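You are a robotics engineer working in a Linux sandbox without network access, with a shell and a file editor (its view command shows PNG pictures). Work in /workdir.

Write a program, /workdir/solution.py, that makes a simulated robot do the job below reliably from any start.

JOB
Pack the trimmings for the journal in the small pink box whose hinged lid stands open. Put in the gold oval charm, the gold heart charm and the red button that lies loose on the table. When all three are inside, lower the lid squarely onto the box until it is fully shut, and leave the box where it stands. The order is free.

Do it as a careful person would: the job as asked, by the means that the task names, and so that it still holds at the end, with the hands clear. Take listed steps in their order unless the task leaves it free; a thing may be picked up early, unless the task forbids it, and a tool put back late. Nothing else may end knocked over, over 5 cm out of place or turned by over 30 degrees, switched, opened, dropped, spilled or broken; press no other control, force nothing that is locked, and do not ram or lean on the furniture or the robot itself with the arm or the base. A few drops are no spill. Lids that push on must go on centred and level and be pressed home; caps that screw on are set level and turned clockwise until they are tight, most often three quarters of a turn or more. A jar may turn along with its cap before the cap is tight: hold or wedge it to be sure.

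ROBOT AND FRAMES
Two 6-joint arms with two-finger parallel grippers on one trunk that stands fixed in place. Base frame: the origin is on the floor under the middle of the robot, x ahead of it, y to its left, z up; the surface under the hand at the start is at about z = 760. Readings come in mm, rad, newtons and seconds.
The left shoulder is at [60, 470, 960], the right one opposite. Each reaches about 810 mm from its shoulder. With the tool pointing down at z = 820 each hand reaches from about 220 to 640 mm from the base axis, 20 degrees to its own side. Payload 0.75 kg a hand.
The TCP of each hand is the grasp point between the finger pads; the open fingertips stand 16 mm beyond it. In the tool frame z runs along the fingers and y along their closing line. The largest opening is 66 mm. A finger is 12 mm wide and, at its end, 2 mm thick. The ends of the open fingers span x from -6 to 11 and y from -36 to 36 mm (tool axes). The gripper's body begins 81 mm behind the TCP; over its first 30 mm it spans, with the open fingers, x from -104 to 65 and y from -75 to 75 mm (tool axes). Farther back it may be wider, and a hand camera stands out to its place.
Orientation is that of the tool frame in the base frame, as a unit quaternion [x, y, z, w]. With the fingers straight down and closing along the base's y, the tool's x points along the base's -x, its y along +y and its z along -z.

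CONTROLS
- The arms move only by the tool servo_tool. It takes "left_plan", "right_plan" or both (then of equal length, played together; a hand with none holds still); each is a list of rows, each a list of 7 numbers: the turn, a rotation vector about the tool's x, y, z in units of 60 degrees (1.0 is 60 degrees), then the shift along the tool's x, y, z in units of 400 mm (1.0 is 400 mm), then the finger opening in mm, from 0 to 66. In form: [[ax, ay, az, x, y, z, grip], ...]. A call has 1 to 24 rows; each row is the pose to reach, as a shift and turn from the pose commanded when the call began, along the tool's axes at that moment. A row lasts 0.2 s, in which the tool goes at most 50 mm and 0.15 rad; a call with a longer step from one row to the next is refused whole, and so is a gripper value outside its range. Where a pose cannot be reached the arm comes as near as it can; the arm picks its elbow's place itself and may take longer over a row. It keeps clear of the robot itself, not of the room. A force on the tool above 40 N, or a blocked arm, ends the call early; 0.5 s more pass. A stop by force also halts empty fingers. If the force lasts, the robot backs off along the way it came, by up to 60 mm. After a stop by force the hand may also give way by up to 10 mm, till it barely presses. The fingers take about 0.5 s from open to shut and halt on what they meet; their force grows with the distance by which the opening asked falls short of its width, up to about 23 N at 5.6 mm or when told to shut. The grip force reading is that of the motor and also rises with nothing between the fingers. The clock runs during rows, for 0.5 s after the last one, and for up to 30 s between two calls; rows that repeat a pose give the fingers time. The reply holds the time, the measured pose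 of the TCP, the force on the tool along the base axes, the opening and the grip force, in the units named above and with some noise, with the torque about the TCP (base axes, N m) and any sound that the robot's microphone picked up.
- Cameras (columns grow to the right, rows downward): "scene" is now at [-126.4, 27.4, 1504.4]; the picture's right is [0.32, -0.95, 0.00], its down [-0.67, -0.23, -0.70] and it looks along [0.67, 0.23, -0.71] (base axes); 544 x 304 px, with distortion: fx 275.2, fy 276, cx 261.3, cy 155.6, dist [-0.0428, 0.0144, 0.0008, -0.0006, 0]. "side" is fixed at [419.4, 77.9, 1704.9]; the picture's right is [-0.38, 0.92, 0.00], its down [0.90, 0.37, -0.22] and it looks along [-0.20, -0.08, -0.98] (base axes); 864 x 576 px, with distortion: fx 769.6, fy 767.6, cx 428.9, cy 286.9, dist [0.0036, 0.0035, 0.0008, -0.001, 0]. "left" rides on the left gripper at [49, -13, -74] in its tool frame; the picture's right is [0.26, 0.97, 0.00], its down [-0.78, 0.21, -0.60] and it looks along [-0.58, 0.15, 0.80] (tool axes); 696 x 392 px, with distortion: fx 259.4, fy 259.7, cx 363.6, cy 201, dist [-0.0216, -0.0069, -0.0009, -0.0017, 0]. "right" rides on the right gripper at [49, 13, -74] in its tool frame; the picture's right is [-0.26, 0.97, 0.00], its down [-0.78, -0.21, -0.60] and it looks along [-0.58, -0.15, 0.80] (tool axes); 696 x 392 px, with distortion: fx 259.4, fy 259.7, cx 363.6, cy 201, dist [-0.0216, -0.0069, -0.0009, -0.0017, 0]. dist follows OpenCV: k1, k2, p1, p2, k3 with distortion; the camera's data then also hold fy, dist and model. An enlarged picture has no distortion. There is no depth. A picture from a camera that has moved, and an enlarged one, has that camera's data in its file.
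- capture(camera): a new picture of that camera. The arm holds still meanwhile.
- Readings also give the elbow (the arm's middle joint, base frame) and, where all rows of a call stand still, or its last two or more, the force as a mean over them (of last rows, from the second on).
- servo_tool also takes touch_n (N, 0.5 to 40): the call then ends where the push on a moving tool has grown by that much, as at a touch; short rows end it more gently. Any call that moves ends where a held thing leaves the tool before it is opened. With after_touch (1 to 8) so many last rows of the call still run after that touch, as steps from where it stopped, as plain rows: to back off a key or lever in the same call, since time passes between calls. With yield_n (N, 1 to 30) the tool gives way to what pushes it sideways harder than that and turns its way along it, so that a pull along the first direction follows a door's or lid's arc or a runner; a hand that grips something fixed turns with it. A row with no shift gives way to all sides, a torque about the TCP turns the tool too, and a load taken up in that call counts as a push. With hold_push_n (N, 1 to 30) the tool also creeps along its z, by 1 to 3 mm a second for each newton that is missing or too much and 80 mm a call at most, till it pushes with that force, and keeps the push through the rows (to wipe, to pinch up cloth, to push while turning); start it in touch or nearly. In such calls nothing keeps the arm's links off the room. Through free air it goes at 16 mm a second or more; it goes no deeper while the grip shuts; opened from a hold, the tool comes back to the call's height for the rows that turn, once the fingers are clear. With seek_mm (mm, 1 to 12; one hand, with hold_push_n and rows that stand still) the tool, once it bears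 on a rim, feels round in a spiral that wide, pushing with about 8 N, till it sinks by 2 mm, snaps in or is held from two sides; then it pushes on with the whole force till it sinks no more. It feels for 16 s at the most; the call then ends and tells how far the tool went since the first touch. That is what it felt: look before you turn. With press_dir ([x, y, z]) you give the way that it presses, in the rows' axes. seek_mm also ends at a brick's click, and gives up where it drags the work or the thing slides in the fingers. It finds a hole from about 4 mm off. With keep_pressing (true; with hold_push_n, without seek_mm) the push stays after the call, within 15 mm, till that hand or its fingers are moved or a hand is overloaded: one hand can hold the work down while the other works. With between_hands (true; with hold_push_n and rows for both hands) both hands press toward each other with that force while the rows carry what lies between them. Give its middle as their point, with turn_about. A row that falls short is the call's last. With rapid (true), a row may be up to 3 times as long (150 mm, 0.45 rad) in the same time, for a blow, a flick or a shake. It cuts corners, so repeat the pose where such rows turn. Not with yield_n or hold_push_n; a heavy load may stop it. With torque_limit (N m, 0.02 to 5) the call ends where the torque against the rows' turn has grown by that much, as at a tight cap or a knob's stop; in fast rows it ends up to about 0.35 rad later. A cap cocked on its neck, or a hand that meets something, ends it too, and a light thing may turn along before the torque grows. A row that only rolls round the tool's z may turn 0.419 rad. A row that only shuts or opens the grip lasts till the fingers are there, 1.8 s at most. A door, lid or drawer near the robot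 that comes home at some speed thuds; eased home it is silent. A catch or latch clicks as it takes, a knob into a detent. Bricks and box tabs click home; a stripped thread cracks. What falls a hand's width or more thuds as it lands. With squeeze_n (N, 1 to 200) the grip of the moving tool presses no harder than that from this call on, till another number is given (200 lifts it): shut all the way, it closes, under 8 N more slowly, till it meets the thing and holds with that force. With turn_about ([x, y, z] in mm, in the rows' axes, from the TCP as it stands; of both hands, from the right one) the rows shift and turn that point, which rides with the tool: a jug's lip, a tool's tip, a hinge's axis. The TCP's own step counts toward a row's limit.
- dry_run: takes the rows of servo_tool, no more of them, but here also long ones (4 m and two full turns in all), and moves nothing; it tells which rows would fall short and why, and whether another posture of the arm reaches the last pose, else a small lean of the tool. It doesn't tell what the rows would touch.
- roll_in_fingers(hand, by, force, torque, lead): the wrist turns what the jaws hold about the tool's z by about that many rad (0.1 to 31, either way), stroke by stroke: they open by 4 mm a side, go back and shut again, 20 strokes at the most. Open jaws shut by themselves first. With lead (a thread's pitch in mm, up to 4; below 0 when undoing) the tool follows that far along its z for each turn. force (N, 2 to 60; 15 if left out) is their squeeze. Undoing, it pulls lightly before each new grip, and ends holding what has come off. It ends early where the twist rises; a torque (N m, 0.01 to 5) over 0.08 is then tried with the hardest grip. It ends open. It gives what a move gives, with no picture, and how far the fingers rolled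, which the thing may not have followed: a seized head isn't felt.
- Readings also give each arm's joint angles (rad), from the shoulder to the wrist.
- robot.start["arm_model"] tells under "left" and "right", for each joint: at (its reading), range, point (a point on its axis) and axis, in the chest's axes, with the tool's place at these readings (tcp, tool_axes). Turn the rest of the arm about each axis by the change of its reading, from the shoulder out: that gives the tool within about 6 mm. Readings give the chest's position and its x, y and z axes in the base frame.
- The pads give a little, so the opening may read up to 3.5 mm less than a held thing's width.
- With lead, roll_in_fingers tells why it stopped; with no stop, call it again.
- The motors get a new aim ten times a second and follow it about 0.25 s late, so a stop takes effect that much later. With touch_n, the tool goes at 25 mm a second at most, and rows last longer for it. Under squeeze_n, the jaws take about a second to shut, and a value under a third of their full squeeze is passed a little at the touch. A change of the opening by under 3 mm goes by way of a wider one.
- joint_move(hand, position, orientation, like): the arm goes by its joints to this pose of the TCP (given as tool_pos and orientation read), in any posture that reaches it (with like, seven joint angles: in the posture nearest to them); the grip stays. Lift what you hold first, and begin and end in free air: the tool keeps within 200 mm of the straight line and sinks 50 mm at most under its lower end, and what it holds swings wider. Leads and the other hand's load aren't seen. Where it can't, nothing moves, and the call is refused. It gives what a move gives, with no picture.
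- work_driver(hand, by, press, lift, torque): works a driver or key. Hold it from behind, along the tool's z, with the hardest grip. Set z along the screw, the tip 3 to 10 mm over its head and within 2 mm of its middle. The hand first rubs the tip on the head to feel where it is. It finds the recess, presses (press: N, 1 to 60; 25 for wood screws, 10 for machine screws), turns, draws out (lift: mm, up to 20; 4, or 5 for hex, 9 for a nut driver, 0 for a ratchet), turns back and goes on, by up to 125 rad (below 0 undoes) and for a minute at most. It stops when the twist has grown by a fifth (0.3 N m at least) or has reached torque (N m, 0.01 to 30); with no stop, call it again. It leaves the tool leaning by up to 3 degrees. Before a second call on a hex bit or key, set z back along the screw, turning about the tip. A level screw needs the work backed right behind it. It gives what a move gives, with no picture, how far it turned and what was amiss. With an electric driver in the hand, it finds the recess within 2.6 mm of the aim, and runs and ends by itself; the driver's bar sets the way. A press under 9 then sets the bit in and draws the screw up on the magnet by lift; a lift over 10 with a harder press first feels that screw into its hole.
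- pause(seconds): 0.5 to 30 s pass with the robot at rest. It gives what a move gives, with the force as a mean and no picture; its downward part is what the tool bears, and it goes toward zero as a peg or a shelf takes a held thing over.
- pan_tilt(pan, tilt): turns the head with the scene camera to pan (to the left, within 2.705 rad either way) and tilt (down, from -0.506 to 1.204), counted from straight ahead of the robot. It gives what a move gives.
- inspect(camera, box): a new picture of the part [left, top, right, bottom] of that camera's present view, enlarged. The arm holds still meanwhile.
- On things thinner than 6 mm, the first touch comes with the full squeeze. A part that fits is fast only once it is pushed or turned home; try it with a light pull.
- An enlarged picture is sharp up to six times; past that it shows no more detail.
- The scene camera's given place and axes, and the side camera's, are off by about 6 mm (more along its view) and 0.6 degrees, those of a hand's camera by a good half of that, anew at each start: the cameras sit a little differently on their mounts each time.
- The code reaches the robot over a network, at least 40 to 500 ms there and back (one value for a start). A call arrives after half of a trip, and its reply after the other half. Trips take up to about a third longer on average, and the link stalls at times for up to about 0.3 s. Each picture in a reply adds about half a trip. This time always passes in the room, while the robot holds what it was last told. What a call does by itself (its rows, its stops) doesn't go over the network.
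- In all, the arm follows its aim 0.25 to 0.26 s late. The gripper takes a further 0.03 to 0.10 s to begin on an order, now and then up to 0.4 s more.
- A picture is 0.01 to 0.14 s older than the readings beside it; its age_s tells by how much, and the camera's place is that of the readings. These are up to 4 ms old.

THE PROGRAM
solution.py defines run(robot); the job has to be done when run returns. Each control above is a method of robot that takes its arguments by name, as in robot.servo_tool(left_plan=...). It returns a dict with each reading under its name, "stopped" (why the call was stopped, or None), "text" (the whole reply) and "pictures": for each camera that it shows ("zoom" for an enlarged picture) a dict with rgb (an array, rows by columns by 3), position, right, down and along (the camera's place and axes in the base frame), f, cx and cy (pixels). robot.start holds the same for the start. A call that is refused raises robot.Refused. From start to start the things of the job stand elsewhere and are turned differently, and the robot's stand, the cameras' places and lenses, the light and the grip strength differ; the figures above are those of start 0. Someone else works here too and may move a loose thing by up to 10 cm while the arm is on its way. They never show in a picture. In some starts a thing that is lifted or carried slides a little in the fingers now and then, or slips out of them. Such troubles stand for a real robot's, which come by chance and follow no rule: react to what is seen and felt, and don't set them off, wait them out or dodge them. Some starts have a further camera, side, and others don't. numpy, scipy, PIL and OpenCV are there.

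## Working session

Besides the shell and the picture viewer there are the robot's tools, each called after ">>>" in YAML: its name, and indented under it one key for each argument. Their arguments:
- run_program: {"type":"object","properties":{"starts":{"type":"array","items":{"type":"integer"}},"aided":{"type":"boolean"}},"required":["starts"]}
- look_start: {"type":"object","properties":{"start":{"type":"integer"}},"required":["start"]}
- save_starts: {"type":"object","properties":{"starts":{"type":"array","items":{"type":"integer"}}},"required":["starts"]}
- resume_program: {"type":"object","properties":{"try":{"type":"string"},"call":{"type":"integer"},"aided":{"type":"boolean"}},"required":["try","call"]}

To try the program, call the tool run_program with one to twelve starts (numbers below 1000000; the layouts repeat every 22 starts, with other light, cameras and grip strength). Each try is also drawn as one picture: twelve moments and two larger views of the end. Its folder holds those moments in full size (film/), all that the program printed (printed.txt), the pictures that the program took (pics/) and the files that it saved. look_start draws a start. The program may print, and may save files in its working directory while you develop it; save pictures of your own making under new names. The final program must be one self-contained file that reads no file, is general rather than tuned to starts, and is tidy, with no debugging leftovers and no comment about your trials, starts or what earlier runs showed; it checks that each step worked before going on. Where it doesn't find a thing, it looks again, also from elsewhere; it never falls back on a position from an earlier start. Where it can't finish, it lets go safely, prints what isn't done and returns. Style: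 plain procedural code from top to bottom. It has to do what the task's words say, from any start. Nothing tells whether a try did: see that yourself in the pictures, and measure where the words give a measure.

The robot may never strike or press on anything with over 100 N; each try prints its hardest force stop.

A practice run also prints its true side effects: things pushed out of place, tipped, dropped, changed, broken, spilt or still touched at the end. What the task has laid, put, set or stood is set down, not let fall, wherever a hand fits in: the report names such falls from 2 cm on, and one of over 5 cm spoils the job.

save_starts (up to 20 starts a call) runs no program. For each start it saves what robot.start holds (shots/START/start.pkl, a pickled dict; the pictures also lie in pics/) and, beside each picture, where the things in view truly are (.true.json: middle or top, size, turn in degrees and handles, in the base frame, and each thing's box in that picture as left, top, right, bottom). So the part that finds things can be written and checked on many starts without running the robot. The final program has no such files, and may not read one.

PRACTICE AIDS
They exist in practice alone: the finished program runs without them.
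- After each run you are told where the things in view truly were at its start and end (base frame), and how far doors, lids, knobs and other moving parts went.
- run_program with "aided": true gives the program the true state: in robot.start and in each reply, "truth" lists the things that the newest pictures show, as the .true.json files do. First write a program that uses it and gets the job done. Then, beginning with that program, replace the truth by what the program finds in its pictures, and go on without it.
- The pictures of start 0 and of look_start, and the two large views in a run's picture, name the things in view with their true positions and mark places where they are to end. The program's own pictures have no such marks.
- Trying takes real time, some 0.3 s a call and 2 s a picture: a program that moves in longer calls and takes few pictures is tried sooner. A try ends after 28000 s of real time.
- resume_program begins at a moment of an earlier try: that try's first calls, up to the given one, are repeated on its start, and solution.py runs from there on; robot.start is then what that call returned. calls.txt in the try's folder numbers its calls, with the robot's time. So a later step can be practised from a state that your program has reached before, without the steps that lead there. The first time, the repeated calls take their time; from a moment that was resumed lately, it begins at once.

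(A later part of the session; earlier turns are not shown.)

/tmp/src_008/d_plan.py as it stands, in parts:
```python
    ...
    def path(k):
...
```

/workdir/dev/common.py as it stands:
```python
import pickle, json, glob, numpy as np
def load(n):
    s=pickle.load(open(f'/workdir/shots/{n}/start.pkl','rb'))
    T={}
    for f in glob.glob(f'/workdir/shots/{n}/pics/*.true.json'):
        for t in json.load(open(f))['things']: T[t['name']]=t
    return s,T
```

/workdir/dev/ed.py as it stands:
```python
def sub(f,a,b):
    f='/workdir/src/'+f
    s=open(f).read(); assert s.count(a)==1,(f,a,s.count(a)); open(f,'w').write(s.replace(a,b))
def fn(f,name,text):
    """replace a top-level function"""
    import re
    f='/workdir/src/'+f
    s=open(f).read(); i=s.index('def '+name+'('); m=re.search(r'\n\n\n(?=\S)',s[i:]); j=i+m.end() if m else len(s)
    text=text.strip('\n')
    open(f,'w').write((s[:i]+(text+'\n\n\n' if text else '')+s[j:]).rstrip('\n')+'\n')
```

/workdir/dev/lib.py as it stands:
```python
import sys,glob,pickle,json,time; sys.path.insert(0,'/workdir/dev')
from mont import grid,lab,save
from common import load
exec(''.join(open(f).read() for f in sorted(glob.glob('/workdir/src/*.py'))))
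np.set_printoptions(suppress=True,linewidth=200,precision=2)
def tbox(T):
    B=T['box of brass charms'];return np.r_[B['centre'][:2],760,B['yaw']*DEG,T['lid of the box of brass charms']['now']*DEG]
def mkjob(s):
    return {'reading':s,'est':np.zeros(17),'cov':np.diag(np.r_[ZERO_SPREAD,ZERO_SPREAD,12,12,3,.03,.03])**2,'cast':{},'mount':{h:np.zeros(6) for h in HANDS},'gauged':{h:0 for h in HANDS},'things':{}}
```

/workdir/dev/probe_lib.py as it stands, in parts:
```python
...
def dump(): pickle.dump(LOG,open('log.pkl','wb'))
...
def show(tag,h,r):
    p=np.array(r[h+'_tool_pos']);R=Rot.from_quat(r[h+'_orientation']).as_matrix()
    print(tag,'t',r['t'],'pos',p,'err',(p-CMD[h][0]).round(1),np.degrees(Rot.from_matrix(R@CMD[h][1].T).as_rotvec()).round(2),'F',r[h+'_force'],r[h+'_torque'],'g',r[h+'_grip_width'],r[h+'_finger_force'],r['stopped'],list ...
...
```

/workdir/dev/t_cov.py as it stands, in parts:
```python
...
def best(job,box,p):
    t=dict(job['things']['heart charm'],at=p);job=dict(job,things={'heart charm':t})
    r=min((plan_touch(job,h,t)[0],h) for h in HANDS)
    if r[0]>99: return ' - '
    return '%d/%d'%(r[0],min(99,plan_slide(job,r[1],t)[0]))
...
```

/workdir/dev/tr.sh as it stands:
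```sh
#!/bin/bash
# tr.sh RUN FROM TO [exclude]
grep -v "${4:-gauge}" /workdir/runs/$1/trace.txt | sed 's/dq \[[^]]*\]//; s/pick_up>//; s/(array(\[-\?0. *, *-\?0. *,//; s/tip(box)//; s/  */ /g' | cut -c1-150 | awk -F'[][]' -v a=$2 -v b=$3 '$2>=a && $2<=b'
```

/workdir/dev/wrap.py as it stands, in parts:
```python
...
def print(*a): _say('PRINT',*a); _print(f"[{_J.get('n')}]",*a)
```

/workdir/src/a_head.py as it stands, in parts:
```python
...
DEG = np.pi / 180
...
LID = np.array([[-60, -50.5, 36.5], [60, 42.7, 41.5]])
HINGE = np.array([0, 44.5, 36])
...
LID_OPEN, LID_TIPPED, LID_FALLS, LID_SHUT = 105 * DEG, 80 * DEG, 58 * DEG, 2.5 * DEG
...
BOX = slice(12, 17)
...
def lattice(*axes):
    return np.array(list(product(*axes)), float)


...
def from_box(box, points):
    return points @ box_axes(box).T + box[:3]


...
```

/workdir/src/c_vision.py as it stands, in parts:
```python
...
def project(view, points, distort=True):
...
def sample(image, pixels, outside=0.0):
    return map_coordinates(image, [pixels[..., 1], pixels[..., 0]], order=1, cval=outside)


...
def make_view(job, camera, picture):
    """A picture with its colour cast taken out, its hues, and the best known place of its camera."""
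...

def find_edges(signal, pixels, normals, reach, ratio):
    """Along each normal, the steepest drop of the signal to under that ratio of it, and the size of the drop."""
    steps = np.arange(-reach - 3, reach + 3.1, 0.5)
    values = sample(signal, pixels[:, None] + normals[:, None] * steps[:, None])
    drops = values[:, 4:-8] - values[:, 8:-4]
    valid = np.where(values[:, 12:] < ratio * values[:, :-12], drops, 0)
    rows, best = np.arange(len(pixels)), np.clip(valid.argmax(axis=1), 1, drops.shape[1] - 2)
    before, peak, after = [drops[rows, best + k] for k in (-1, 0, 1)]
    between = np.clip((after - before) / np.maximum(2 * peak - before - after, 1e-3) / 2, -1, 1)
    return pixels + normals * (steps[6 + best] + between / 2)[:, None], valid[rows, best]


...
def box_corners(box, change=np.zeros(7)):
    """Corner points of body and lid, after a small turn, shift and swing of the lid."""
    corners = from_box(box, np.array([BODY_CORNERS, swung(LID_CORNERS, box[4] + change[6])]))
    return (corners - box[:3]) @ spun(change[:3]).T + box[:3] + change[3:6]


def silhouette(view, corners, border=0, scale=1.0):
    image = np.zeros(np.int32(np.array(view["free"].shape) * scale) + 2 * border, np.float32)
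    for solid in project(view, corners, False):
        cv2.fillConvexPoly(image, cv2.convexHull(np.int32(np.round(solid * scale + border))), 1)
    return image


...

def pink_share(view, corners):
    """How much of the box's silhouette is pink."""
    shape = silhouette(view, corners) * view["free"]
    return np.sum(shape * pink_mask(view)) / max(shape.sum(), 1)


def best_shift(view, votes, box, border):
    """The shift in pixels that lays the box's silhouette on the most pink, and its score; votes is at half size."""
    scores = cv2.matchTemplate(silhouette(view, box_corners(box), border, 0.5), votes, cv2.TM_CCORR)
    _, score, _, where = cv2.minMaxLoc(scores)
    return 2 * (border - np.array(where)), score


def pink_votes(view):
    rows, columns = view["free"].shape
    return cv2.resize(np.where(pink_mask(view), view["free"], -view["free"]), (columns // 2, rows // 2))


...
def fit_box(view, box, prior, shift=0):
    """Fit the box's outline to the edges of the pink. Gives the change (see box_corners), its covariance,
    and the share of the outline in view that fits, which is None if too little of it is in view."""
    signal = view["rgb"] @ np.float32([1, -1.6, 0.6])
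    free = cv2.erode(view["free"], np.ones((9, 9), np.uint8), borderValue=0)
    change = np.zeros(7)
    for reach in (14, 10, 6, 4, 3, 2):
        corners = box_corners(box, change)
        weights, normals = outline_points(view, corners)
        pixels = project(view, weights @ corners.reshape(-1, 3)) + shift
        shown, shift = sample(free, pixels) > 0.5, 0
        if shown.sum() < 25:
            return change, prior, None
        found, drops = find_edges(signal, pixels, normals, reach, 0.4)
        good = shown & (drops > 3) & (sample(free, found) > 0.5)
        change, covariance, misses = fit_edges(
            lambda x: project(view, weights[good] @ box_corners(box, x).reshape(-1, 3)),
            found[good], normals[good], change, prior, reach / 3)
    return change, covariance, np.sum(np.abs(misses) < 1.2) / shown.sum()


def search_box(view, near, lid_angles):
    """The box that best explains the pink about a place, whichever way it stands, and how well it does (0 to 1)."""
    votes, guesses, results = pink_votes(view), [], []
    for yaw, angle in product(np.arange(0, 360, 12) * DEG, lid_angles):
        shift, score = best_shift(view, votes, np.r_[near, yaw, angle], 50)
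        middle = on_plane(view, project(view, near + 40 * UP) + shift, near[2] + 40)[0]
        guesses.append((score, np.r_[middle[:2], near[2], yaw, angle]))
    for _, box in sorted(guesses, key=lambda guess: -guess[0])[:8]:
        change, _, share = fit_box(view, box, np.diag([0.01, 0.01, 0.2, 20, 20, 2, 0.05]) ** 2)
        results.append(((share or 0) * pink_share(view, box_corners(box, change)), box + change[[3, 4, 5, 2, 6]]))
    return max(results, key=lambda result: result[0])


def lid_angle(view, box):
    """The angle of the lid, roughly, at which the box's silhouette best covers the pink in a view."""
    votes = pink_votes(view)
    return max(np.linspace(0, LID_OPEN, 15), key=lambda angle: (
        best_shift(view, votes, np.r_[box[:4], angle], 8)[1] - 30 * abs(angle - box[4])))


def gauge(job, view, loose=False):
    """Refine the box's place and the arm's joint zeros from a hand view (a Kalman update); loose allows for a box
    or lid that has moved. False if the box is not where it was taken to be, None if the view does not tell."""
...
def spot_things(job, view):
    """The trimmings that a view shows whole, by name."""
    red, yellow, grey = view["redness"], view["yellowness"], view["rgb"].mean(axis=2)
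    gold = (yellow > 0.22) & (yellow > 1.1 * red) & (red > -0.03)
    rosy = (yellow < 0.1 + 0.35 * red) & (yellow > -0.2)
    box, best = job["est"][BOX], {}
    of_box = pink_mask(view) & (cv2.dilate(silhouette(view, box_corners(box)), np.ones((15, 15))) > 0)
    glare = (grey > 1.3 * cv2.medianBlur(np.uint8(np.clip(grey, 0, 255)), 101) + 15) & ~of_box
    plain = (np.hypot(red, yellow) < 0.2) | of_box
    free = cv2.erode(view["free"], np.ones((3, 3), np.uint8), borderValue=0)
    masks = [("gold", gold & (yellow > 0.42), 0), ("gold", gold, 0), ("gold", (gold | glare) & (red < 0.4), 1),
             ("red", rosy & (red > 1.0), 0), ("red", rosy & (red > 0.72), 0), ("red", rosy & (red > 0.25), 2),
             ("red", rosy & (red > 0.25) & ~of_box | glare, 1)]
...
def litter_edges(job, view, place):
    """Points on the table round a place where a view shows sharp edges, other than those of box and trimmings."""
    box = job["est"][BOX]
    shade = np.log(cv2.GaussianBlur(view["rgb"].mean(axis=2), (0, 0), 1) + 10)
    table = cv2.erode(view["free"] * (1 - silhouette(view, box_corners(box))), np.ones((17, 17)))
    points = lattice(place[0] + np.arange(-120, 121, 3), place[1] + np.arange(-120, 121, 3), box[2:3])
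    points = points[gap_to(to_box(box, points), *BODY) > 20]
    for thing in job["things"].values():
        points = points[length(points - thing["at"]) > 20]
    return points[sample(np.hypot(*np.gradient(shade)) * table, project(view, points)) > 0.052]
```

View /workdir/dev/m.png

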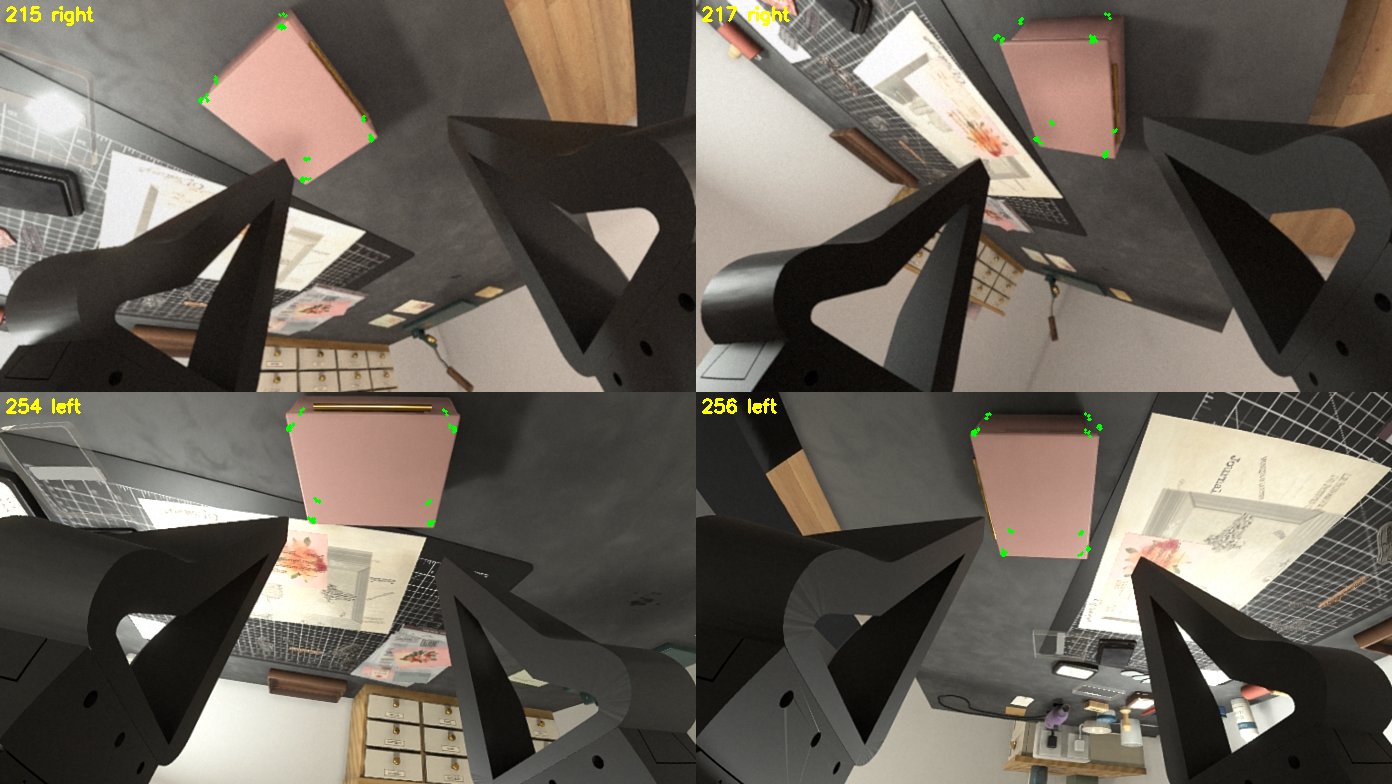

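```bash
cd /workdir && ls runs | tr '\n' ' '; nproc; cat > dev/col_vb.py <<'E'
from lp import *
out=[]
for d in sorted(glob.glob('/workdir/runs/01[3-9]_start*')):
    try: L=pickle.load(open(d+'/log.pkl','rb'))
    except Exception as e: continue
    for n,(k,w,r,st) in enumerate(L):
        if r.get('pictures') and 'view_box' in w and 'camera' in st['kw']:
            last=[x[2] for x in L[:n+1] if 'left_tool_pos' in x[2]][-1]
            T=r.get('truth')
            out.append(dict(run=d.split('/')[-1],n=n,w=w,st=st,pic=list(r['pictures'].values())[0],reading={a:b for a,b in last.items() if a not in('pictures','truth')},truth=T))
print(len(out)); print(out[-1]['truth'])
pickle.dump(out,open('/tmp/vb.pkl','wb'))
E
python dev/col_vb.py | cut -c1-1500
```

```text
003_start0 004_start12 004_start2 005_start12 005_start13 005_start19 005_start2 005_start29 005_start33 005_start5 005_start8 006_start0 006_start12 006_start7 007_start0 007_start12 007_start9 008_start14 008_start17 008_start21 008_start6 009_start14 010_start14 011_start14 012_start1 012_start10 012_start14 012_start4 013_start24 013_start30 013_start35 013_start38 013_start4 013_start43 014_start0 015_start0 016_start11 016_start24 016_start3 016_start30 017_start24 018_start100 018_start101 018_start102 018_start103 018_start104 018_start105 018_start106 018_start107 018_start108 018_start109 018_start110 018_start111 019_start109 019_start112 019_start113 019_start114 019_start115 019_start116 019_start117 019_start118 019_start119 019_start120 019_start121 019_start131 2
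140
[{'name': 'oval charm', 'centre': [446.0, 55.0, 765.0], 'size': [18.0, 28.0, 3.0], 'yaw': -61.0, 'tilt': 0, 'foot_top_z': [764.0, 767.0]}, {'name': 'box of brass charms', 'centre': [449.0, 84.0, 778.0], 'size': [120.0, 85.0, 36.0], 'yaw': 105.0, 'tilt': 0, 'foot_top_z': [760.0, 796.0]}, {'name': 'heart charm', 'centre': [444.0, 91.0, 765.0], 'size': [26.0, 23.0, 3.0], 'yaw': 5.0, 'tilt': 0, 'foot_top_z': [764.0, 767.0]}, {'name': 'button', 'centre': [458.0, 93.0, 768.0], 'size': [22.0, 21.0, 4.0], 'yaw': 0.0, 'tilt': 14, 'foot_top_z': [763.0, 773.0]}, {'name': 'lid of the box of brass charms', 'centre': [453.0, 85.0, 799.0], 'moves': 'turns', 'axis': [0.27, -0.96, 0.0], 'pivot': [406.0, 72.0, 796.0], 'now': -0.0, 'shut_open': [0.0, 105.0]}, {'name': 'pink ledger card', 'centre': [615.0, -17.0, 763.0], 'size': [166.0, 103.0, 0.0], 'yaw': -82.0, 'tilt': 0, 'foot_top_z': [763.0, 763.0]}, {'name': 'scrap paper sheet', 'centre': [655.0, 22.0, 763.0], 'corners': [[789.0, -124.0, 763.0], [746.0, 199.0, 763.0], [522.0, 169.0, 763.0], [565.0, -154.0, 763.0]], 'top_z': 764.0, 'own_corners': [[522.0, 169.0, 763.0], [565.0, -154.0, 763.0], [789.0, -124.0, 763.0], [746.0, 199.0, 763.0]], 'lies_open': 1.0}, {'name': '11 Janvier 1896 date stamp', 'centre': [744.0, 234.0, 769.0], 'size': [47.0, 18.0, 3.0], 'yaw': -80.0, 'tilt': 0, 'foot_top_z': [767.0, 770.0]}, {'name': 'Fevrier month stamp', 'centre': [767.0, 228.0, 769.0], 'size': [34.0, 15.0, 3.0], 'yaw': -80.0, 'tilt': 0, 'foot_top_z': [
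```

```bash
cd /workdir && cat > dev/t_vb.py <<'E'
from lib import *
V=pickle.load(open('/tmp/vb.pkl','rb'))
def mk(e):
    st=e['st']
    job={'reading':e['reading'],'est':st['est'].copy(),'cov':st['cov'].copy(),'mount':st['mount'],'cast':dict(st['cast']),'things':dict(st['things']),'aim':st['aim']}
    return job,make_view(job,st['kw']['camera'],e['pic'])
def truth(e): return tbox({t['name']:t for t in e['truth']})
if __name__=='__main__':
  R=[]
  for e in V:
    job,v=mk(e); tb=truth(e); box=job['est'][BOX]
    pts=from_box(box,lattice(range(-50,51,2),range(-42,35,2),[41]))
    px=project(v,pts); ok=sample(cv2.erode(v['free'],np.ones((9,9)),borderValue=0),px)>0.9
    shade=np.log(cv2.GaussianBlur(v["rgb"].mean(axis=2),(0,0),1)+10)
    g=sample(np.hypot(*np.gradient(shade)),px)[ok]
    R.append((round(tb[4]/DEG),round(float(np.mean(g>0.052)),3),round(float(np.mean(g>0.03)),3),e['run'],e['n']))
  for r in sorted(R): print(r,end=' ')
E
python dev/t_vb.py
```

```text
(0, 0.0, 0.0, '013_start35', 174) (0, 0.0, 0.0, '013_start38', 229) (0, 0.0, 0.0, '013_start38', 231) (0, 0.0, 0.0, '013_start4', 305) (0, 0.0, 0.0, '013_start4', 307) (0, 0.0, 0.0, '013_start43', 293) (0, 0.0, 0.0, '013_start43', 295) (0, 0.0, 0.0, '016_start11', 188) (0, 0.0, 0.0, '016_start24', 221) (0, 0.0, 0.0, '016_start24', 223) (0, 0.0, 0.0, '016_start3', 233) (0, 0.0, 0.0, '016_start3', 236) (0, 0.0, 0.0, '016_start30', 354) (0, 0.0, 0.0, '016_start30', 356) (0, 0.0, 0.0, '017_start24', 189) (0, 0.0, 0.0, '017_start24', 191) (0, 0.0, 0.0, '018_start100', 263) (0, 0.0, 0.0, '018_start101', 161) (0, 0.0, 0.0, '018_start101', 164) (0, 0.0, 0.0, '018_start102', 180) (0, 0.0, 0.0, '018_start102', 183) (0, 0.0, 0.0, '018_start103', 197) (0, 0.0, 0.0, '018_start103', 199) (0, 0.0, 0.0, '018_start104', 173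) (0, 0.0, 0.0, '018_start104', 176) (0, 0.0, 0.0, '018_start105', 180) (0, 0.0, 0.0, '018_start105', 182) (0, 0.0, 0.0, '018_start106', 227) (0, 0.0, 0.0, '018_start106', 229) (0, 0.0, 0.0, '018_start107', 177) (0, 0.0, 0.0, '018_start107', 179) (0, 0.0, 0.0, '018_start108', 149) (0, 0.0, 0.0, '018_start108', 152) (0, 0.0, 0.0, '018_start109', 230) (0, 0.0, 0.0, '018_start109', 235) (0, 0.0, 0.0, '018_start109', 458) (0, 0.0, 0.0, '018_start110', 153) (0, 0.0, 0.0, '018_start110', 155) (0, 0.0, 0.0, '018_start111', 214) (0, 0.0, 0.0, '018_start111', 216) (0, 0.0, 0.0, '019_start109', 223) (0, 0.0, 0.0, '019_start112', 207) (0, 0.0, 0.0, '019_start112', 209) (0, 0.0, 0.0, '019_start113', 217) (0, 0.0, 0.0, '019_start113', 220) (0, 0.0, 0.0, '019_start114', 366) (0, 0.0, 0.0, '019_start114', 369) (0, 0.0, 0.0, '019_start115', 169) (0, 0.0, 0.0, '019_start117', 160) (0, 0.0, 0.0, '019_start117', 162) (0, 0.0, 0.0, '019_start118', 201) (0, 0.0, 0.0, '019_start118', 203) (0, 0.0, 0.0, '019_start119', 225) (0, 0.0, 0.0, '019_start119', 227) (0, 0.0, 0.0, '019_start120', 711) (0, 0.0, 0.0, '019_start120', 714) (0, 0.0, 0.0, '019_start121', 176) (0, 0.0, 0.0, '019_start121', 178) (0, 0.0, 0.0, '019_start131', 254) (0, 0.0, 0.002, '019_start109', 221) (0, 0.006, 0.01, '019_start116', 215) (0, 0.006, 0.026, '018_start100', 261) (0, 0.012, 0.025, '019_start116', 217) (0, 0.022, 0.026, '019_start115', 166) (0, 0.026, 0.026, '016_start11', 190) (0, 0.026, 0.026, '018_start109', 232) (0, 0.047, 0.051, '013_start35', 176) (0, 0.051, 0.051, '019_start131', 256) (0, 0.067, 0.083, '018_start109', 456) (79, 0.051, 0.1, '019_start120', 551) (79, 0.059, 0.115, '019_start120', 545) (79, 0.317, 0.504, '019_start120', 217) (79, 0.319, 0.476, '019_start120', 258) (79, 0.319, 0.479, '019_start120',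 256) (79, 0.323, 0.491, '019_start120', 406) (79, 0.327, 0.483, '019_start120', 408) (79, 0.343, 0.511, '019_start120', 548) (79, 0.379, 0.555, '019_start120', 264) (79, 0.381, 0.567, '019_start120', 414) (79, 0.411, 0.604, '019_start120', 553) (79, 0.419, 0.65, '019_start120', 411) (79, 0.42, 0.644, '019_start120', 261) (80, 0.186, 0.307, '017_start24', 17) (80, 0.264, 0.443, '017_start24', 163) (105, 0.132, 0.401, '019_start118', 173) (105, 0.134, 0.386, '019_start118', 175) (105, 0.156, 0.331, '018_start100', 165) (105, 0.159, 0.326, '019_start113', 187) (105, 0.161, 0.331, '019_start113', 189) (105, 0.162, 0.402, '018_start106', 130) (105, 0.173, 0.307, '016_start3', 205) (105, 0.175, 0.376, '019_start114', 273) (105, 0.181, 0.352, '018_start101', 135) (105, 0.189, 0.448, '019_start119', 161) (105, 0.19, 0.377, '018_start107', 151) (105, 0.193, 0.378, '019_start119', 163) (105, 0.195, 0.352, '013_start35', 148) (105, 0.198, 0.412, '013_start38', 203) (105, 0.203, 0.431, '019_start119', 158) (105, 0.216, 0.411, '019_start114', 267) (105, 0.218, 0.382, '018_start105', 154) (105, 0.22, 0.454, '018_start111', 188) (105, 0.223, 0.44, '019_start114', 270) (105, 0.226, 0.388, '018_start102', 153) (105, 0.231, 0.388, '019_start114', 276) (105, 0.235, 0.44, '019_start115', 136) (105, 0.238, 0.485, '019_start116', 123) (105, 0.239, 0.446, '019_start117', 134) (105, 0.24, 0.415, '019_start115', 138) (105, 0.248, 0.439, '019_start119', 166) (105, 0.248, 0.457, '013_start43', 188) (105, 0.251, 0.45, '018_start106', 135) (105, 0.253, 0.495, '019_start116', 130) (105, 0.255, 0.448, '019_start112', 178) (105, 0.255, 0.486, '019_start117', 132) (105, 0.256, 0.464, '019_start112', 180) (105, 0.257, 0.425, '018_start108', 123) (105, 0.257, 0.486, '019_start116', 125) (105, 0.259, 0.444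, '013_start4', 279) (105, 0.262, 0.484, '018_start103', 171) (105, 0.263, 0.457, '016_start30', 194) (105, 0.263, 0.465, '016_start11', 162) (105, 0.263, 0.476, '019_start121', 152) (105, 0.263, 0.495, '019_start121', 154) (105, 0.264, 0.502, '019_start131', 232) (105, 0.265, 0.493, '019_start131', 230) (105, 0.274, 0.436, '018_start110', 127) (105, 0.274, 0.477, '016_start24', 195) (105, 0.279, 0.495, '018_start100', 162) (105, 0.283, 0.472, '019_start109', 193) (105, 0.283, 0.488, '019_start109', 191) (105, 0.284, 0.472, '016_start30', 190) (105, 0.292, 0.495, '018_start109', 203) (105, 0.293, 0.452, '018_start100', 168) (105, 0.296, 0.485, '016_start30', 192) (105, 0.3, 0.5, '019_start116', 128) (105, 0.319, 0.512, '013_start43', 191) (105, 0.326, 0.567, '013_start43', 186) (105, 0.358, 0.575, '018_start106', 133) (105, 0.407, 0.618, '018_start104', 147) 
```

```bash
cd /workdir && cp -r src /tmp/src_019 && cat > /tmp/p.py <<'E'
import sys; sys.path.insert(0,'/workdir/dev')
from ed import *
V='/workdir/src/c_vision.py'
fn(V,'lid_angle','''def lid_angle(view, box):
    """The angle of the lid, roughly, at which the box's silhouette best covers the pink in a view. Seen edge-on,
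    an open lid hardly adds to the silhouette; but it cannot be down while the edges of the box's inside show."""
    votes = pink_votes(view)
    top = project(view, from_box(box, lattice(range(-50, 51, 2), range(-42, 35, 2), LID[1:, 2])))
    lowest = 45 * DEG if np.mean(sample(edge_strength(view), top) > 0.03) > 0.18 else 0
    return max(np.arange(lowest, LID_OPEN + DEG, 7.5 * DEG), key=lambda angle: (
        best_shift(view, votes, np.r_[box[:4], angle], 8)[1] - 30 * abs(angle - box[4])))
''')
sub(V,'''def find_edges(''','''def edge_strength(view):
    """How fast the brightness changes at each pixel, clear of the fingers."""
    shade = np.log(cv2.GaussianBlur(view["rgb"].mean(axis=2), (0, 0), 1) + 10)
    return np.hypot(*np.gradient(shade)) * cv2.erode(view["free"], np.ones((17, 17)))


def find_edges(''')
sub(V,'''    shade = np.log(cv2.GaussianBlur(view["rgb"].mean(axis=2), (0, 0), 1) + 10)
    table = cv2.erode(view["free"] * (1 - silhouette(view, box_corners(box))), np.ones((17, 17)))
''','''    table = cv2.erode(1 - silhouette(view, box_corners(box)), np.ones((17, 17)))
''')
sub(V,'sample(np.hypot(*np.gradient(shade)) * table,','sample(edge_strength(view) * table,')
E
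cat dev/ed.py; python /tmp/p.py
cat > dev/t_vb2.py <<'E'
import lib
from t_vb import *
shares=[]
_f=lib.fit_box
def fb(*a):
    r=_f(*a); shares.append(r[2]); return r
lib.fit_box=fb
R=[]
for e in V:
    job,v=mk(e); tb=truth(e)
    if e['run']=='019_start120' and 264<e['n']<700: continue
    a0=job['est'][BOX][4]
    angle = lid_angle(v, job["est"][BOX])
    sw = abs(angle - a0) > 12 * DEG
    if sw: job['est'][BOX][4]=angle
    ok=gauge(job,v,loose=sw) or gauge(job,v,loose=True)
    d=job['est'][BOX]-tb; d[3]=(d[3]+np.pi)%(2*np.pi)-np.pi; d[3:]/=DEG
    R.append((shares[-1] or 0,abs(d[4])))
    if not ok or shares[-1]<0.85 or abs(d[4])>2: print(e['run'],e['n'],round(a0/DEG),round(angle/DEG),round(tb[4]/DEG),ok,np.round(shares[-1],2),d)
print(np.mean(R,axis=0))
E
python dev/t_vb2.py
```

```text
def sub(f,a,b):
    f='/workdir/src/'+f
    s=open(f).read(); assert s.count(a)==1,(f,a,s.count(a)); open(f,'w').write(s.replace(a,b))
def fn(f,name,text):
    """replace a top-level function"""
    import re
    f='/workdir/src/'+f
    s=open(f).read(); i=s.index('def '+name+'('); m=re.search(r'\n\n\n(?=\S)',s[i:]); j=i+m.end() if m else len(s)
    text=text.strip('\n')
    open(f,'w').write((s[:i]+(text+'\n\n\n' if text else '')+s[j:]).rstrip('\n')+'\n')
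013_start35 174 105 0 0 True 0.83 [  5.38   5.82  -0.22  -0.19 -10.76]
013_start38 231 1 0 0 True 0.78 [ 2.58  4.37 -1.87  0.7  -0.27]
013_start43 293 105 0 0 True 0.87 [ 0.71  1.49 -1.77 -0.47 -5.08]
016_start11 188 105 0 0 True 0.87 [  4.33  -1.56  -0.53   1.02 -15.99]
016_start24 223 1 0 0 True 0.79 [ 1.62  2.19  1.14  0.23 -0.62]
018_start106 133 105 105 105 True 0.78 [-1.91  3.    1.04  0.65 -2.24]
018_start109 230 105 0 0 True 0.76 [12.15 11.98  0.01  1.06 -6.91]
018_start109 232 -7 0 0 True 0.83 [ 7.11 10.48 -0.36  0.98 -6.5 ]
018_start109 456 -8 0 0 True 0.96 [-1.31  2.66 -2.09  0.18 -2.38]
018_start109 458 -2 0 0 True 1.0 [-0.35  2.26 -2.1   0.15 -2.7 ]
019_start116 215 105 0 0 True 0.85 [ 5.25 -3.64 -1.09  0.39 -5.69]
019_start116 217 -6 0 0 True 0.58 [ 8.68 -5.97 -1.7   0.59 -5.63]
019_start118 203 1 0 0 True 0.8 [ 3.24 -2.16  1.26 -0.75 -0.27]
019_start119 225 105 0 0 True 0.82 [ 9.62  8.15 -1.24 -0.43 -0.43]
019_start120 264 79 0 79 True 0.94 [-21.02  -5.96   1.18  -1.05 -76.44]
019_start120 711 79 60 0 True 0.61 [-4.86 -7.45  0.77 -0.8  35.48]
019_start131 254 105 0 0 True 0.58 [ 6.98  3.22 -0.28  0.52 -8.62]
019_start131 256 -9 0 0 True 0.85 [ 0.77  2.35 -0.53  0.47 -8.23]
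[0.95 1.81]Traceback (most recent call last):
  File "/tmp/p.py", line 4, in <module>
    fn(V,'lid_angle','''def lid_angle(view, box):
    ~~^^^^^^^^^^^^^^^^^^^^^^^^^^^^^^^^^^^^^^^^^^^
        """The angle of the lid, roughly, at which the box's silhouette best covers the pink in a view. Seen edge-on,
        ^^^^^^^^^^^^^^^^^^^^^^^^^^^^^^^^^^^^^^^^^^^^^^^^^^^^^^^^^^^^^^^^^^^^^^^^^^^^^^^^^^^^^^^^^^^^^^^^^^^^^^^^^^^^^
    ...<5 lines>...
            best_shift(view, votes, np.r_[box[:4], angle], 8)[1] - 30 * abs(angle - box[4])))
            ^^^^^^^^^^^^^^^^^^^^^^^^^^^^^^^^^^^^^^^^^^^^^^^^^^^^^^^^^^^^^^^^^^^^^^^^^^^^^^^^^
    ''')
    ^^^^
  File "/workdir/dev/ed.py", line 8, in fn
    s=open(f).read(); i=s.index('def '+name+'('); m=re.search(r'\n\n\n(?=\S)',s[i:]); j=i+m.end() if m else len(s)
      ~~~~^^^
FileNotFoundError: [Errno 2] No such file or directory: '/workdir/src//workdir/src/c_vision.py'
```

```bash
cd /workdir && sed -i "s#V='/workdir/src/c_vision.py'#V='c_vision.py'#" /tmp/p.py && python /tmp/p.py && cat > /tmp/p2.py <<'E'
import sys; sys.path.insert(0,'/workdir/dev')
from ed import *
V='c_vision.py'
sub(V,'''    signal = view["rgb"] @ np.float32([1, -1.6, 0.6])
''','''    signal = cv2.morphologyEx(view["rgb"] @ np.float32([1, -1.6, 0.6]), cv2.MORPH_CLOSE,
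                              cv2.getStructuringElement(cv2.MORPH_ELLIPSE, (13, 13)))
''')
E
python /tmp/p2.py; time python dev/t_vb2.py; python dev/lp.py 019_start120 2 1 711 714
```

```text
013_start38 203 105 105 105 True 0.66 [ 1.85  3.53 -1.21  0.44 -0.55]
013_start38 231 1 0 0 True 0.8 [ 2.58  4.25 -1.91  0.86 -0.36]
013_start4 279 105 105 105 True 0.6 [-3.1   3.06 -1.66  0.2  -0.12]
013_start43 186 104 105 105 True 0.77 [ 2.35  6.18 -2.12  0.37  0.19]
013_start43 188 105 105 105 True 0.81 [ 2.7   6.5  -2.05  0.4   0.27]
013_start43 293 105 0 0 True 0.86 [ 1.84  1.54 -1.78 -0.51 -6.23]
016_start24 195 104 105 105 True 0.79 [ 2.07  1.46  1.33  0.33 -0.24]
016_start24 223 1 0 0 True 0.79 [ 1.63  2.32  1.14  0.2  -0.72]
016_start3 205 104 105 105 True 0.79 [-2.79 -0.44  0.39  0.11 -0.65]
016_start30 190 107 105 105 True 0.65 [ 4.   -3.32  0.06 -0.07 -1.03]
016_start30 192 104 105 105 True 0.68 [ 4.51 -3.51  0.13 -0.19 -1.33]
016_start30 194 104 105 105 True 0.7 [ 3.16 -3.42  0.54 -0.09 -0.29]
018_start100 165 105 105 105 True 0.65 [-1.25  2.38 -0.58  0.18 -0.54]
018_start100 168 105 105 105 True 0.74 [-1.08  2.36 -0.7   0.08 -0.06]
018_start102 153 103 105 105 True 0.69 [ 4.11 -2.94  0.88 -0.28 -0.56]
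018_start103 171 107 105 105 True 0.6 [-1.29  0.59 -1.82  0.7  -0.74]
018_start105 154 105 105 105 True 0.6 [ 0.15 -9.53  1.63 -1.75 -0.59]
018_start106 130 104 105 105 True 0.57 [-1.5   2.6   1.24  0.53 -0.58]
018_start106 135 103 105 105 True 0.61 [-1.25  1.73  1.69  0.59 -1.21]
018_start107 151 105 105 105 True 0.64 [ 1.13 -0.16  0.7  -0.13 -0.65]
018_start108 123 105 105 105 True 0.58 [ 3.5   1.46  1.01 -0.03  0.17]
018_start109 230 105 0 0 True 0.67 [ 7.43 10.29  0.08  1.16 -2.23]
018_start109 232 -7 0 0 True 0.83 [ 7.3  10.33 -0.32  1.01 -6.64]
018_start109 456 -8 0 0 True 0.74 [-0.85  1.47 -1.98  0.12 -3.  ]
018_start109 458 -2 0 0 True 1.0 [-0.3   2.21 -2.06  0.14 -2.71]
018_start111 188 105 105 105 True 0.69 [-2.07  1.9   0.28  0.72 -0.71]
019_start112 178 106 105 105 True 0.64 [ 2.2   0.67 -0.15  0.28 -0.34]
019_start112 180 105 105 105 True 0.63 [ 2.16  0.53 -0.15  0.33 -0.35]
019_start113 187 104 105 105 True 0.73 [-2.85 -0.15 -0.87  0.14 -0.54]
019_start113 189 104 105 105 True 0.72 [-2.76 -0.32 -1.05  0.29 -0.46]
019_start114 276 105 105 105 True 0.63 [-6.05  3.1  -0.76 -0.16 -1.11]
019_start115 136 106 105 105 True 0.64 [ 1.24  1.49 -0.06 -0.3   0.06]
019_start115 138 105 105 105 True 0.66 [ 0.99  1.85 -0.2  -0.31 -0.06]
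019_start116 215 105 0 0 True 0.86 [ 5.46 -3.62 -1.08  0.4  -5.97]
019_start117 132 106 105 105 True 0.65 [ 2.53  1.99 -0.8   0.2  -0.06]
019_start117 134 105 105 105 True 0.66 [ 2.74  1.71 -0.6   0.24  0.14]
019_start118 173 107 105 105 True 0.57 [ 2.74 -1.68  0.65  0.06 -0.56]
019_start118 175 104 105 105 True 0.56 [ 3.22 -1.86  0.95  0.07 -1.05]
019_start118 203 1 0 0 True 0.8 [ 3.3  -2.23  1.26 -0.78 -0.29]
019_start119 163 105 105 105 True 0.72 [ 8.07  7.62 -0.85 -0.06  0.12]
019_start119 166 105 105 105 True 0.57 [ 6.69  8.01 -1.07 -0.48 -2.24]
019_start119 225 105 0 0 True 0.82 [ 9.94  8.22 -1.28 -0.35 -0.75]
019_start120 711 79 60 0 True 0.6 [-4.97 -7.58  0.75 -0.93 35.27]
019_start121 152 105 105 105 True 0.79 [-3.89  3.03  1.3   0.07  0.04]
019_start121 154 105 105 105 True 0.79 [-3.85  2.88  1.19  0.04  0.11]
019_start131 254 105 0 0 True 0.81 [-1.41  0.73 -0.32  0.09 -0.02]
019_start131 256 -9 0 0 True 0.84 [ 0.83  2.13 -0.53  0.48 -8.35]
[0.88 0.95]
real	0m29.980s
user	0m29.164s
sys	0m0.817s
```

View /workdir/dev/m.png

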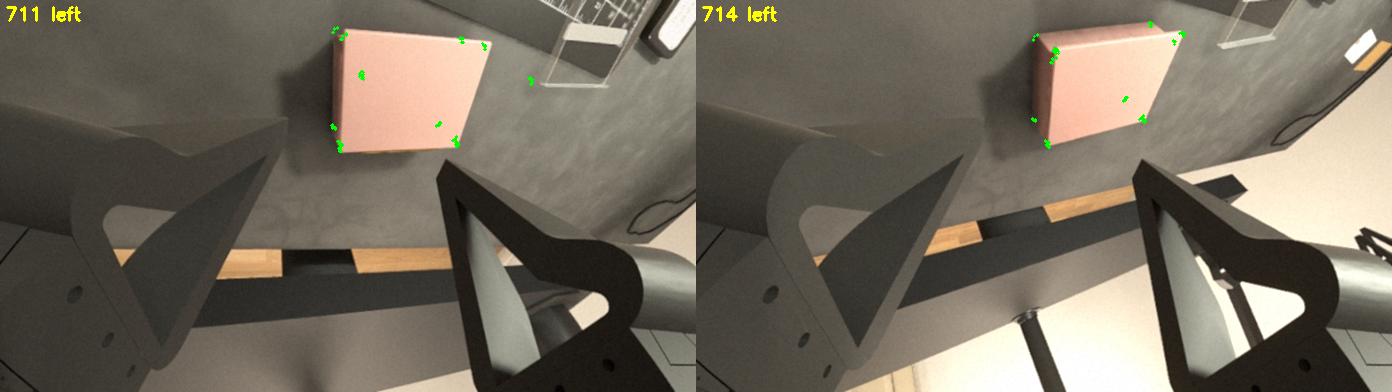

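```bash
cd /workdir && cat > /tmp/p2.py <<'E'
import sys; sys.path.insert(0,'/workdir/dev')
from ed import *
V='c_vision.py'
sub(V,'''    signal = cv2.morphologyEx(view["rgb"] @ np.float32([1, -1.6, 0.6]), cv2.MORPH_CLOSE,
                              cv2.getStructuringElement(cv2.MORPH_ELLIPSE, (13, 13)))
    free = cv2.erode(view["free"], np.ones((9, 9), np.uint8), borderValue=0)
''','''    signal = view["rgb"] @ np.float32([1, -1.6, 0.6])
    brass = silhouette(view, from_box(box, HINGE + lattice((-55, 55), (-18, 18), (-12, 12)))[None]) * gold_mask(view)
    free = cv2.erode(view["free"] * (1 - brass), np.ones((9, 9), np.uint8), borderValue=0)
''')
sub(V,'''def pink_share(''','''def gold_mask(view):
    red, yellow = view["redness"], view["yellowness"]
    return (yellow > 0.22) & (yellow > 1.1 * red) & (red > -0.03)


def pink_share(''')
sub(V,'''    gold = (yellow > 0.22) & (yellow > 1.1 * red) & (red > -0.03)
    rosy = ''','''    gold, rosy = gold_mask(view), ''')
fn(V,'lid_angle','''def lid_angle(view, box):
    """The angle of the lid at which the box's outline fits a view best. Seen edge-on, an open lid hardly adds to
    the outline; but it cannot be down while the edges of the box's inside show."""
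    top = project(view, from_box(box, lattice(range(-50, 51, 2), range(-42, 35, 2), LID[1:, 2])))
    lowest = 45 if np.mean(sample(edge_strength(view), top) > 0.03) > 0.18 else 0
    fits = []
    for angle in np.arange(lowest, 106, 7.5) * DEG:
        change, _, share = fit_box(view, np.r_[box[:4], angle], np.diag([0.005, 0.005, 0.05, 6, 6, 1, 0.03]) ** 2)
        fits.append((share or 0, angle + change[6]))
    return max(max(fits)[1], 0)
''')
E
python /tmp/p2.py; time python dev/t_vb2.py
```

```text
013_start38 231 1 0 0 True 0.78 [ 2.58  4.37 -1.87  0.7  -0.27]
018_start106 133 105 103 105 True 0.78 [-1.91  3.    1.04  0.65 -2.24]
018_start109 232 -7 0 0 True 0.8 [ 6.99 10.64 -0.43  0.91 -6.47]
018_start109 456 -8 0 0 True 0.95 [-1.58  2.77 -2.16  0.06 -2.46]
018_start109 458 -2 0 0 True 1.0 [-0.35  2.26 -2.1   0.15 -2.7 ]
019_start118 203 1 0 0 True 0.8 [ 3.24 -2.16  1.26 -0.75 -0.27]
019_start119 166 105 103 105 True 0.83 [ 7.62  7.89 -0.74 -0.13 -0.8 ]
019_start131 256 -9 0 0 True 0.83 [ 0.72  2.47 -0.6   0.39 -8.28]
[0.97 0.54]
real	2m5.898s
user	2m5.352s
sys	0m0.494s
```

```bash
cd /workdir && dev/tr.sh 019_start120 30 42 zzz | cut -c1-170; dev/tr.sh 019_start120 88 140 | cut -c1-170; python dev/lp.py 019_start120 2 1 38 39 103 104 132 133 134
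```

```text
[30] pinch_up>touch_down l -1.5]),) [191.3 -16.6 -0. ] F [-9.5, 7.4, 10.0] g 37.8 0.0
[31] pinch_up>touch_down l 3.]),) [191.3 -16.6 -0. ] F [-9.8, 7.1, 5.2] g 37.8 0.0
[32] pinch_up>touch_down l 1.4]),) [191.4 -16.5 -0. ] F [-7.4, 6.1, 4.8] g 37.8 0.1
[33] gauge {} None share None [446. 9.6 759.5 99.7 104.9] [-0.2 0.3 -0.7 3.5 0.8 -0.5]
[33] seen left oval [427. 202.9] [28.6 17.9] m0.3;
[34] pinch_up l (0,) [191.3 -16.8 -0. ] F [-7.9, 5.7, 3.1] g 16.6 31.7
[35] pinch_up>rise>glide l 2 [192. -16.2 16.1] err [-0.6 0.5 -1.9] F [5.6, -4.8, -9.4] g 16.6 clr 72 lid 105.0
[35] plan_drop left 3.7 32 [-27.5 4.5 11.5] 4.0s
[35] plan_carry 15 0.9s
[36] put_down l 6 [116.1 -11.2 38.6] err [-1.8 2.7 1.1] F [-11.6, 10.6, 2.4] g 16.6 clr 41 lid 105.0
[37] put_down l 6 [ 34.6 -10.8 50.2] err [1.7 0.6 0.3] F [-16.9, 14.4, 1.6] g 16.6 clr 15 lid 105.0
[38] put_down l 3 [-5.4 -6. 50.5] err [-1.1 -0.4 -1. ] F [-12.7, 11.1, 2.8] g 16.6 clr 30 lid 105.0
[39] gauge {} False share 0.52 [446. 9.6 759.5 99.7 104.9] [-0.2 0.3 -0.7 3.5 0.8 -0.5]
[39] gauge {'loose': True} False share 0.46 [446. 9.6 759.5 99.7 104.9] [-0.2 0.3 -0.7 3.5 0.8 -0.5]
[39] PRINT Setback: the box is not as it was seen before
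[40] get_clear>glide l 10 [-35.8 4.9 9.6] err [ 3.7 -2.6 7.2] F [-7.1, 8.4, 7.3] g 16.6 clr 10 lid 105.0
[41] get_clear l (25.6,) [-37.9 4.3 11.2] F [1.2, 0.7, 6.6] g 25.2 0.1
[42] get_clear>rise>glide l 12 [ 44.4 -36.1 150.3] err [0.9 0.1 0.3] F [3.6, -3.3, -7.9] g 25.6 clr 96 lid 105.0
[88] pinch_up>home_in>glide l 1 [-59.7 109.8 8.5] err [ 0.7 -2.7 3.9] F [-9.3, 22.2, 3.9] g 42.5 clr 15 lid 105.0
[89] pinch_up>home_in>glide l 1 [-60.5 109.4 7. ] err [ 1.2 -3.4 2.5] F [2.8, -8.7, -5.6] g 42.5 clr 14 lid 105.0
[90] pinch_up>home_in>glide l 1 [-54.4 109.9 2.2] err [-0.2 2.5 -2.3] F [10.2, -26.2, -7.5] g 42.8 clr 10 lid 105.0
[91] pinch_up>touch_down l -3.]),) [-53.8 109.7 2.6] F [5.7, -16.7, -4.5] g 42.5 0.1
[92] pinch_up>touch_down l -3.]),) [-53.8 109.1 2.7] F [-0.5, -1.3, -3.0] g 42.5 0.1
[93] pinch_up>touch_down l -3.]),) [-55.1 108.7 2.9] F [4.4, -12.7, -3.0] g 42.5 0.1
[94] pinch_up>touch_down l -3.]),) [-55.7 108.4 2.9] F [6.5, -16.1, -0.9] g 42.5 0.1
[95] pinch_up>touch_down l -3.]),) [-56. 108. 2.7] F [5.6, -19.0, 2.3] g 42.8 0.6
[96] pinch_up>touch_down l -1.5]),) [-56.1 108.2 2.7] F [1.9, -10.3, 3.1] g 42.8 0.8
[97] pinch_up>touch_down l -1.5]),) [-56.2 108.1 2.7] F [2.5, -8.0, 4.2] g 42.8 1.2
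[98] pinch_up>touch_down l -1.5]),) [-56.2 108.1 2.7] F [-3.2, 1.8, 4.3] g 43.2 1.6
[99] pinch_up>touch_down l -1.5]),) [-56.4 108.1 2.8] F [-1.1, -3.5, 5.5] g 43.2 2.0
[100] pinch_up>touch_down l -1.5]),) [-56.4 108.1 2.8] F [-2.3, 1.0, 7.3] g 43.6 2.1
[101] pinch_up>touch_down l -1.5]),) [-56.5 108.2 2.7] F [-4.4, 2.9, 10.0] g 43.6 2.5
[102] pinch_up>touch_down l 3.]),) [-56.5 108.1 2.7] F [-4.4, 6.3, 7.5] g 43.6 2.9
[103] pinch_up>touch_down l 2.2]),) [-56.6 108. 2.8] F [-4.6, 5.8, 4.9] g 43.2 1.1
[104] seen left hear [344.3 -64. ] [26.9 20.1] m0.6;
[105] pinch_up l (0,) [-58.6 106.1 6.3] F [2.2, -5.1, 3.4] g 0.0 25.2
[105] PRINT Setback: the fingers missed the heart charm
[106] get_clear l (19,) [-58.8 106. 5.9] F [-0.9, -0.2, 3.3] g 19.1 0.0
[107] get_clear>rise>glide l 11 [-50.9 158.4 129.7] err [ 1.6 -2.1 -20.3] F [1.4, -0.7, -7.3] g 19.1 clr 78 lid 105.0
[108] get_clear>rise>glide l 2 [-50.3 159.8 153.6] err [ 0.1 -1.7 3.6] F [7.7, -22.5, -1.5] g 19.1 clr 84 lid 105.0
[108] plan_pick left 25.6 20 43.0 {} litter 0
[108] plan_pick right 20.3 20 43.0 {} litter 0
[109] locate>go_to_see>travel l 14 [ -5.8 148.1 165.6] err [-2.1 3.5 0.1] F [6.7, -20.3, -0.8] g 65.9 clr 61 lid 105.0
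[110] seen left hear [346. -63.6] [24. 19.1] m0.5;
[110] plan_pick left 26.5 20 41.0 {} litter 0
[110] plan_slide 20.9 31 [ -0. -50. 0.] 2.4s
[111] travel l 13 [-14.1 175.8 149.7] err [ 1.7 -0.8 -0.3] F [0.8, 1.2, 5.1] g 42.1 clr 89 lid 105.0
[112] travel>glide l 6 [-39.1 138.9 75.8] err [-0.6 -0.4 3.5] F [-5.6, 14.8, 4.3] g 42.1 clr 39 lid 105.0
[113] seen left hear [343.2 -63.8] [25.2 19.6] m3.1;
[114] glide l 7 [-51.8 117. 29.5] err [ 0.9 0.3 -0.9] F [-6.2, 15.5, 6.0] g 42.1 clr 20 lid 105.0
[115] seen left
[115] PRINT Setback: the heart charm is not where it was seen
[116] get_clear>rise>glide l 10 [-11.1 176.2 147.4] err [ 0.2 0.5 -2.6] F [5.7, -17.6, -4.7] g 42.1 clr 89 lid 105.0
[116] plan_pick left 27.2 20 41.0 {} litter 0
[116] plan_pick right 22.3 20 41.0 {} litter 0
[118] locate>go_to_see>travel l 20 [-16.8 102.4 167.6] err [ 0.7 -0.7 2.1] F [-11.8, 17.6, -2.9] g 65.9 clr 43 lid 105.0
[119] seen left hear [345.3 -63. ] [25.6 20.4] m0.0; butt [ 257.4 -121.5] [21. 20.3] m0.6;
[119] plan_pick left 26.1 20 42.0 {} litter 0
[119] plan_slide inf 28 [50. 0. 0.] 0.5s
[121] travel l 22 [-58.8 160.1 148.5] err [ 1.2 0.3 -1.5] F [0.3, -1.1, 2.3] g 42.1 clr 84 lid 105.0
[122] travel>glide l 6 [-58.9 131.6 74.5] err [ 1.3 -0.1 3. ] F [-1.1, 0.4, 4.8] g 42.1 clr 51 lid 105.0
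[123] seen left hear [342. -62.6] [25.7 20.3] m0.2;
[124] glide l 6 [-56.7 120.4 28.1] err [-0.4 1.5 -1.4] F [-2.4, 5.8, 4.1] g 42.1 clr 40 lid 105.0
[125] seen left hear [341.2 -62.9] [26. 20.6] m0.2;
[126] pinch_up>home_in>glide l 3 [-58.9 112.4 9.3] err [ 0.9 -0.5 -0.3] F [-4.3, 6.8, 3.9] g 42.1 clr 19 lid 105.0
[127] seen left hear [341.2 -62.8] [26.2 20.8] m0.4;
[128] pinch_up>home_in>glide l 1 [-57.4 111.5 3.4] err [-0. 0.9 -1.2] F [-10.9, 26.1, 3.5] g 42.1 clr 13 lid 105.0
[129] pinch_up>touch_down l -1.5]),) [-57.6 111.4 2.7] F [-10.2, 26.7, 4.7] g 41.8 0.1
[130] pinch_up>touch_down l -1.5]),) [-57.9 111.4 2.6] F [-11.3, 27.3, 5.9] g 41.8 0.0
[131] pinch_up>touch_down l -1.5]),) [-58. 111.3 2.6] F [-4.0, 8.8, 7.6] g 41.4 0.1
[132] pinch_up>touch_down l -1.5]),) [-58.1 111.3 2.5] F [-0.9, 0.8, 9.3] g 41.4 0.0
[133] pinch_up>touch_down l 2.8]),) [-58.4 111.6 2.6] F [-3.4, 5.5, 7.6] g 41.4 0.1
[134] pinch_up>touch_down l 2.2]),) [-58.2 111.5 2.7] F [-6.1, 13.2, 4.3] g 41.8 0.0
[135] seen left hear [341.5 -63.3] [26.2 20.9] m0.4;
[136] pinch_up l (0,) [-58.4 110.4 3. ] F [6.3, -20.3, 6.1] g 19.8 31.7
[137] TEXT stopped in row 3 (left hand): the held thing left the tool; the commanded pose is now the measured one None t: 226.6
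[137] PRINT Setback: the left arm stopped short: stopped in row 3 (left hand): the held thing left the tool; the commanded pose is now the measured on
[137] PRINT Setback: the heart charm slipped out of the fingers
[138] get_clear l (19,) [-58.2 113. 12.5] F [-1.2, 2.3, 3.1] g 19.1 0.1
[139] get_clear>rise>glide l 10 [-58.5 162.3 145.9] err [-0.1 0.6 -4.1] F [0.3, 0.5, 0.5] g 19.1 clr 86 lid 105.0
[139] plan_pick left 13.5 15 40.0 {} litter 0
[139] plan_pick right 0.5 0 39.0 {} litter 0
```

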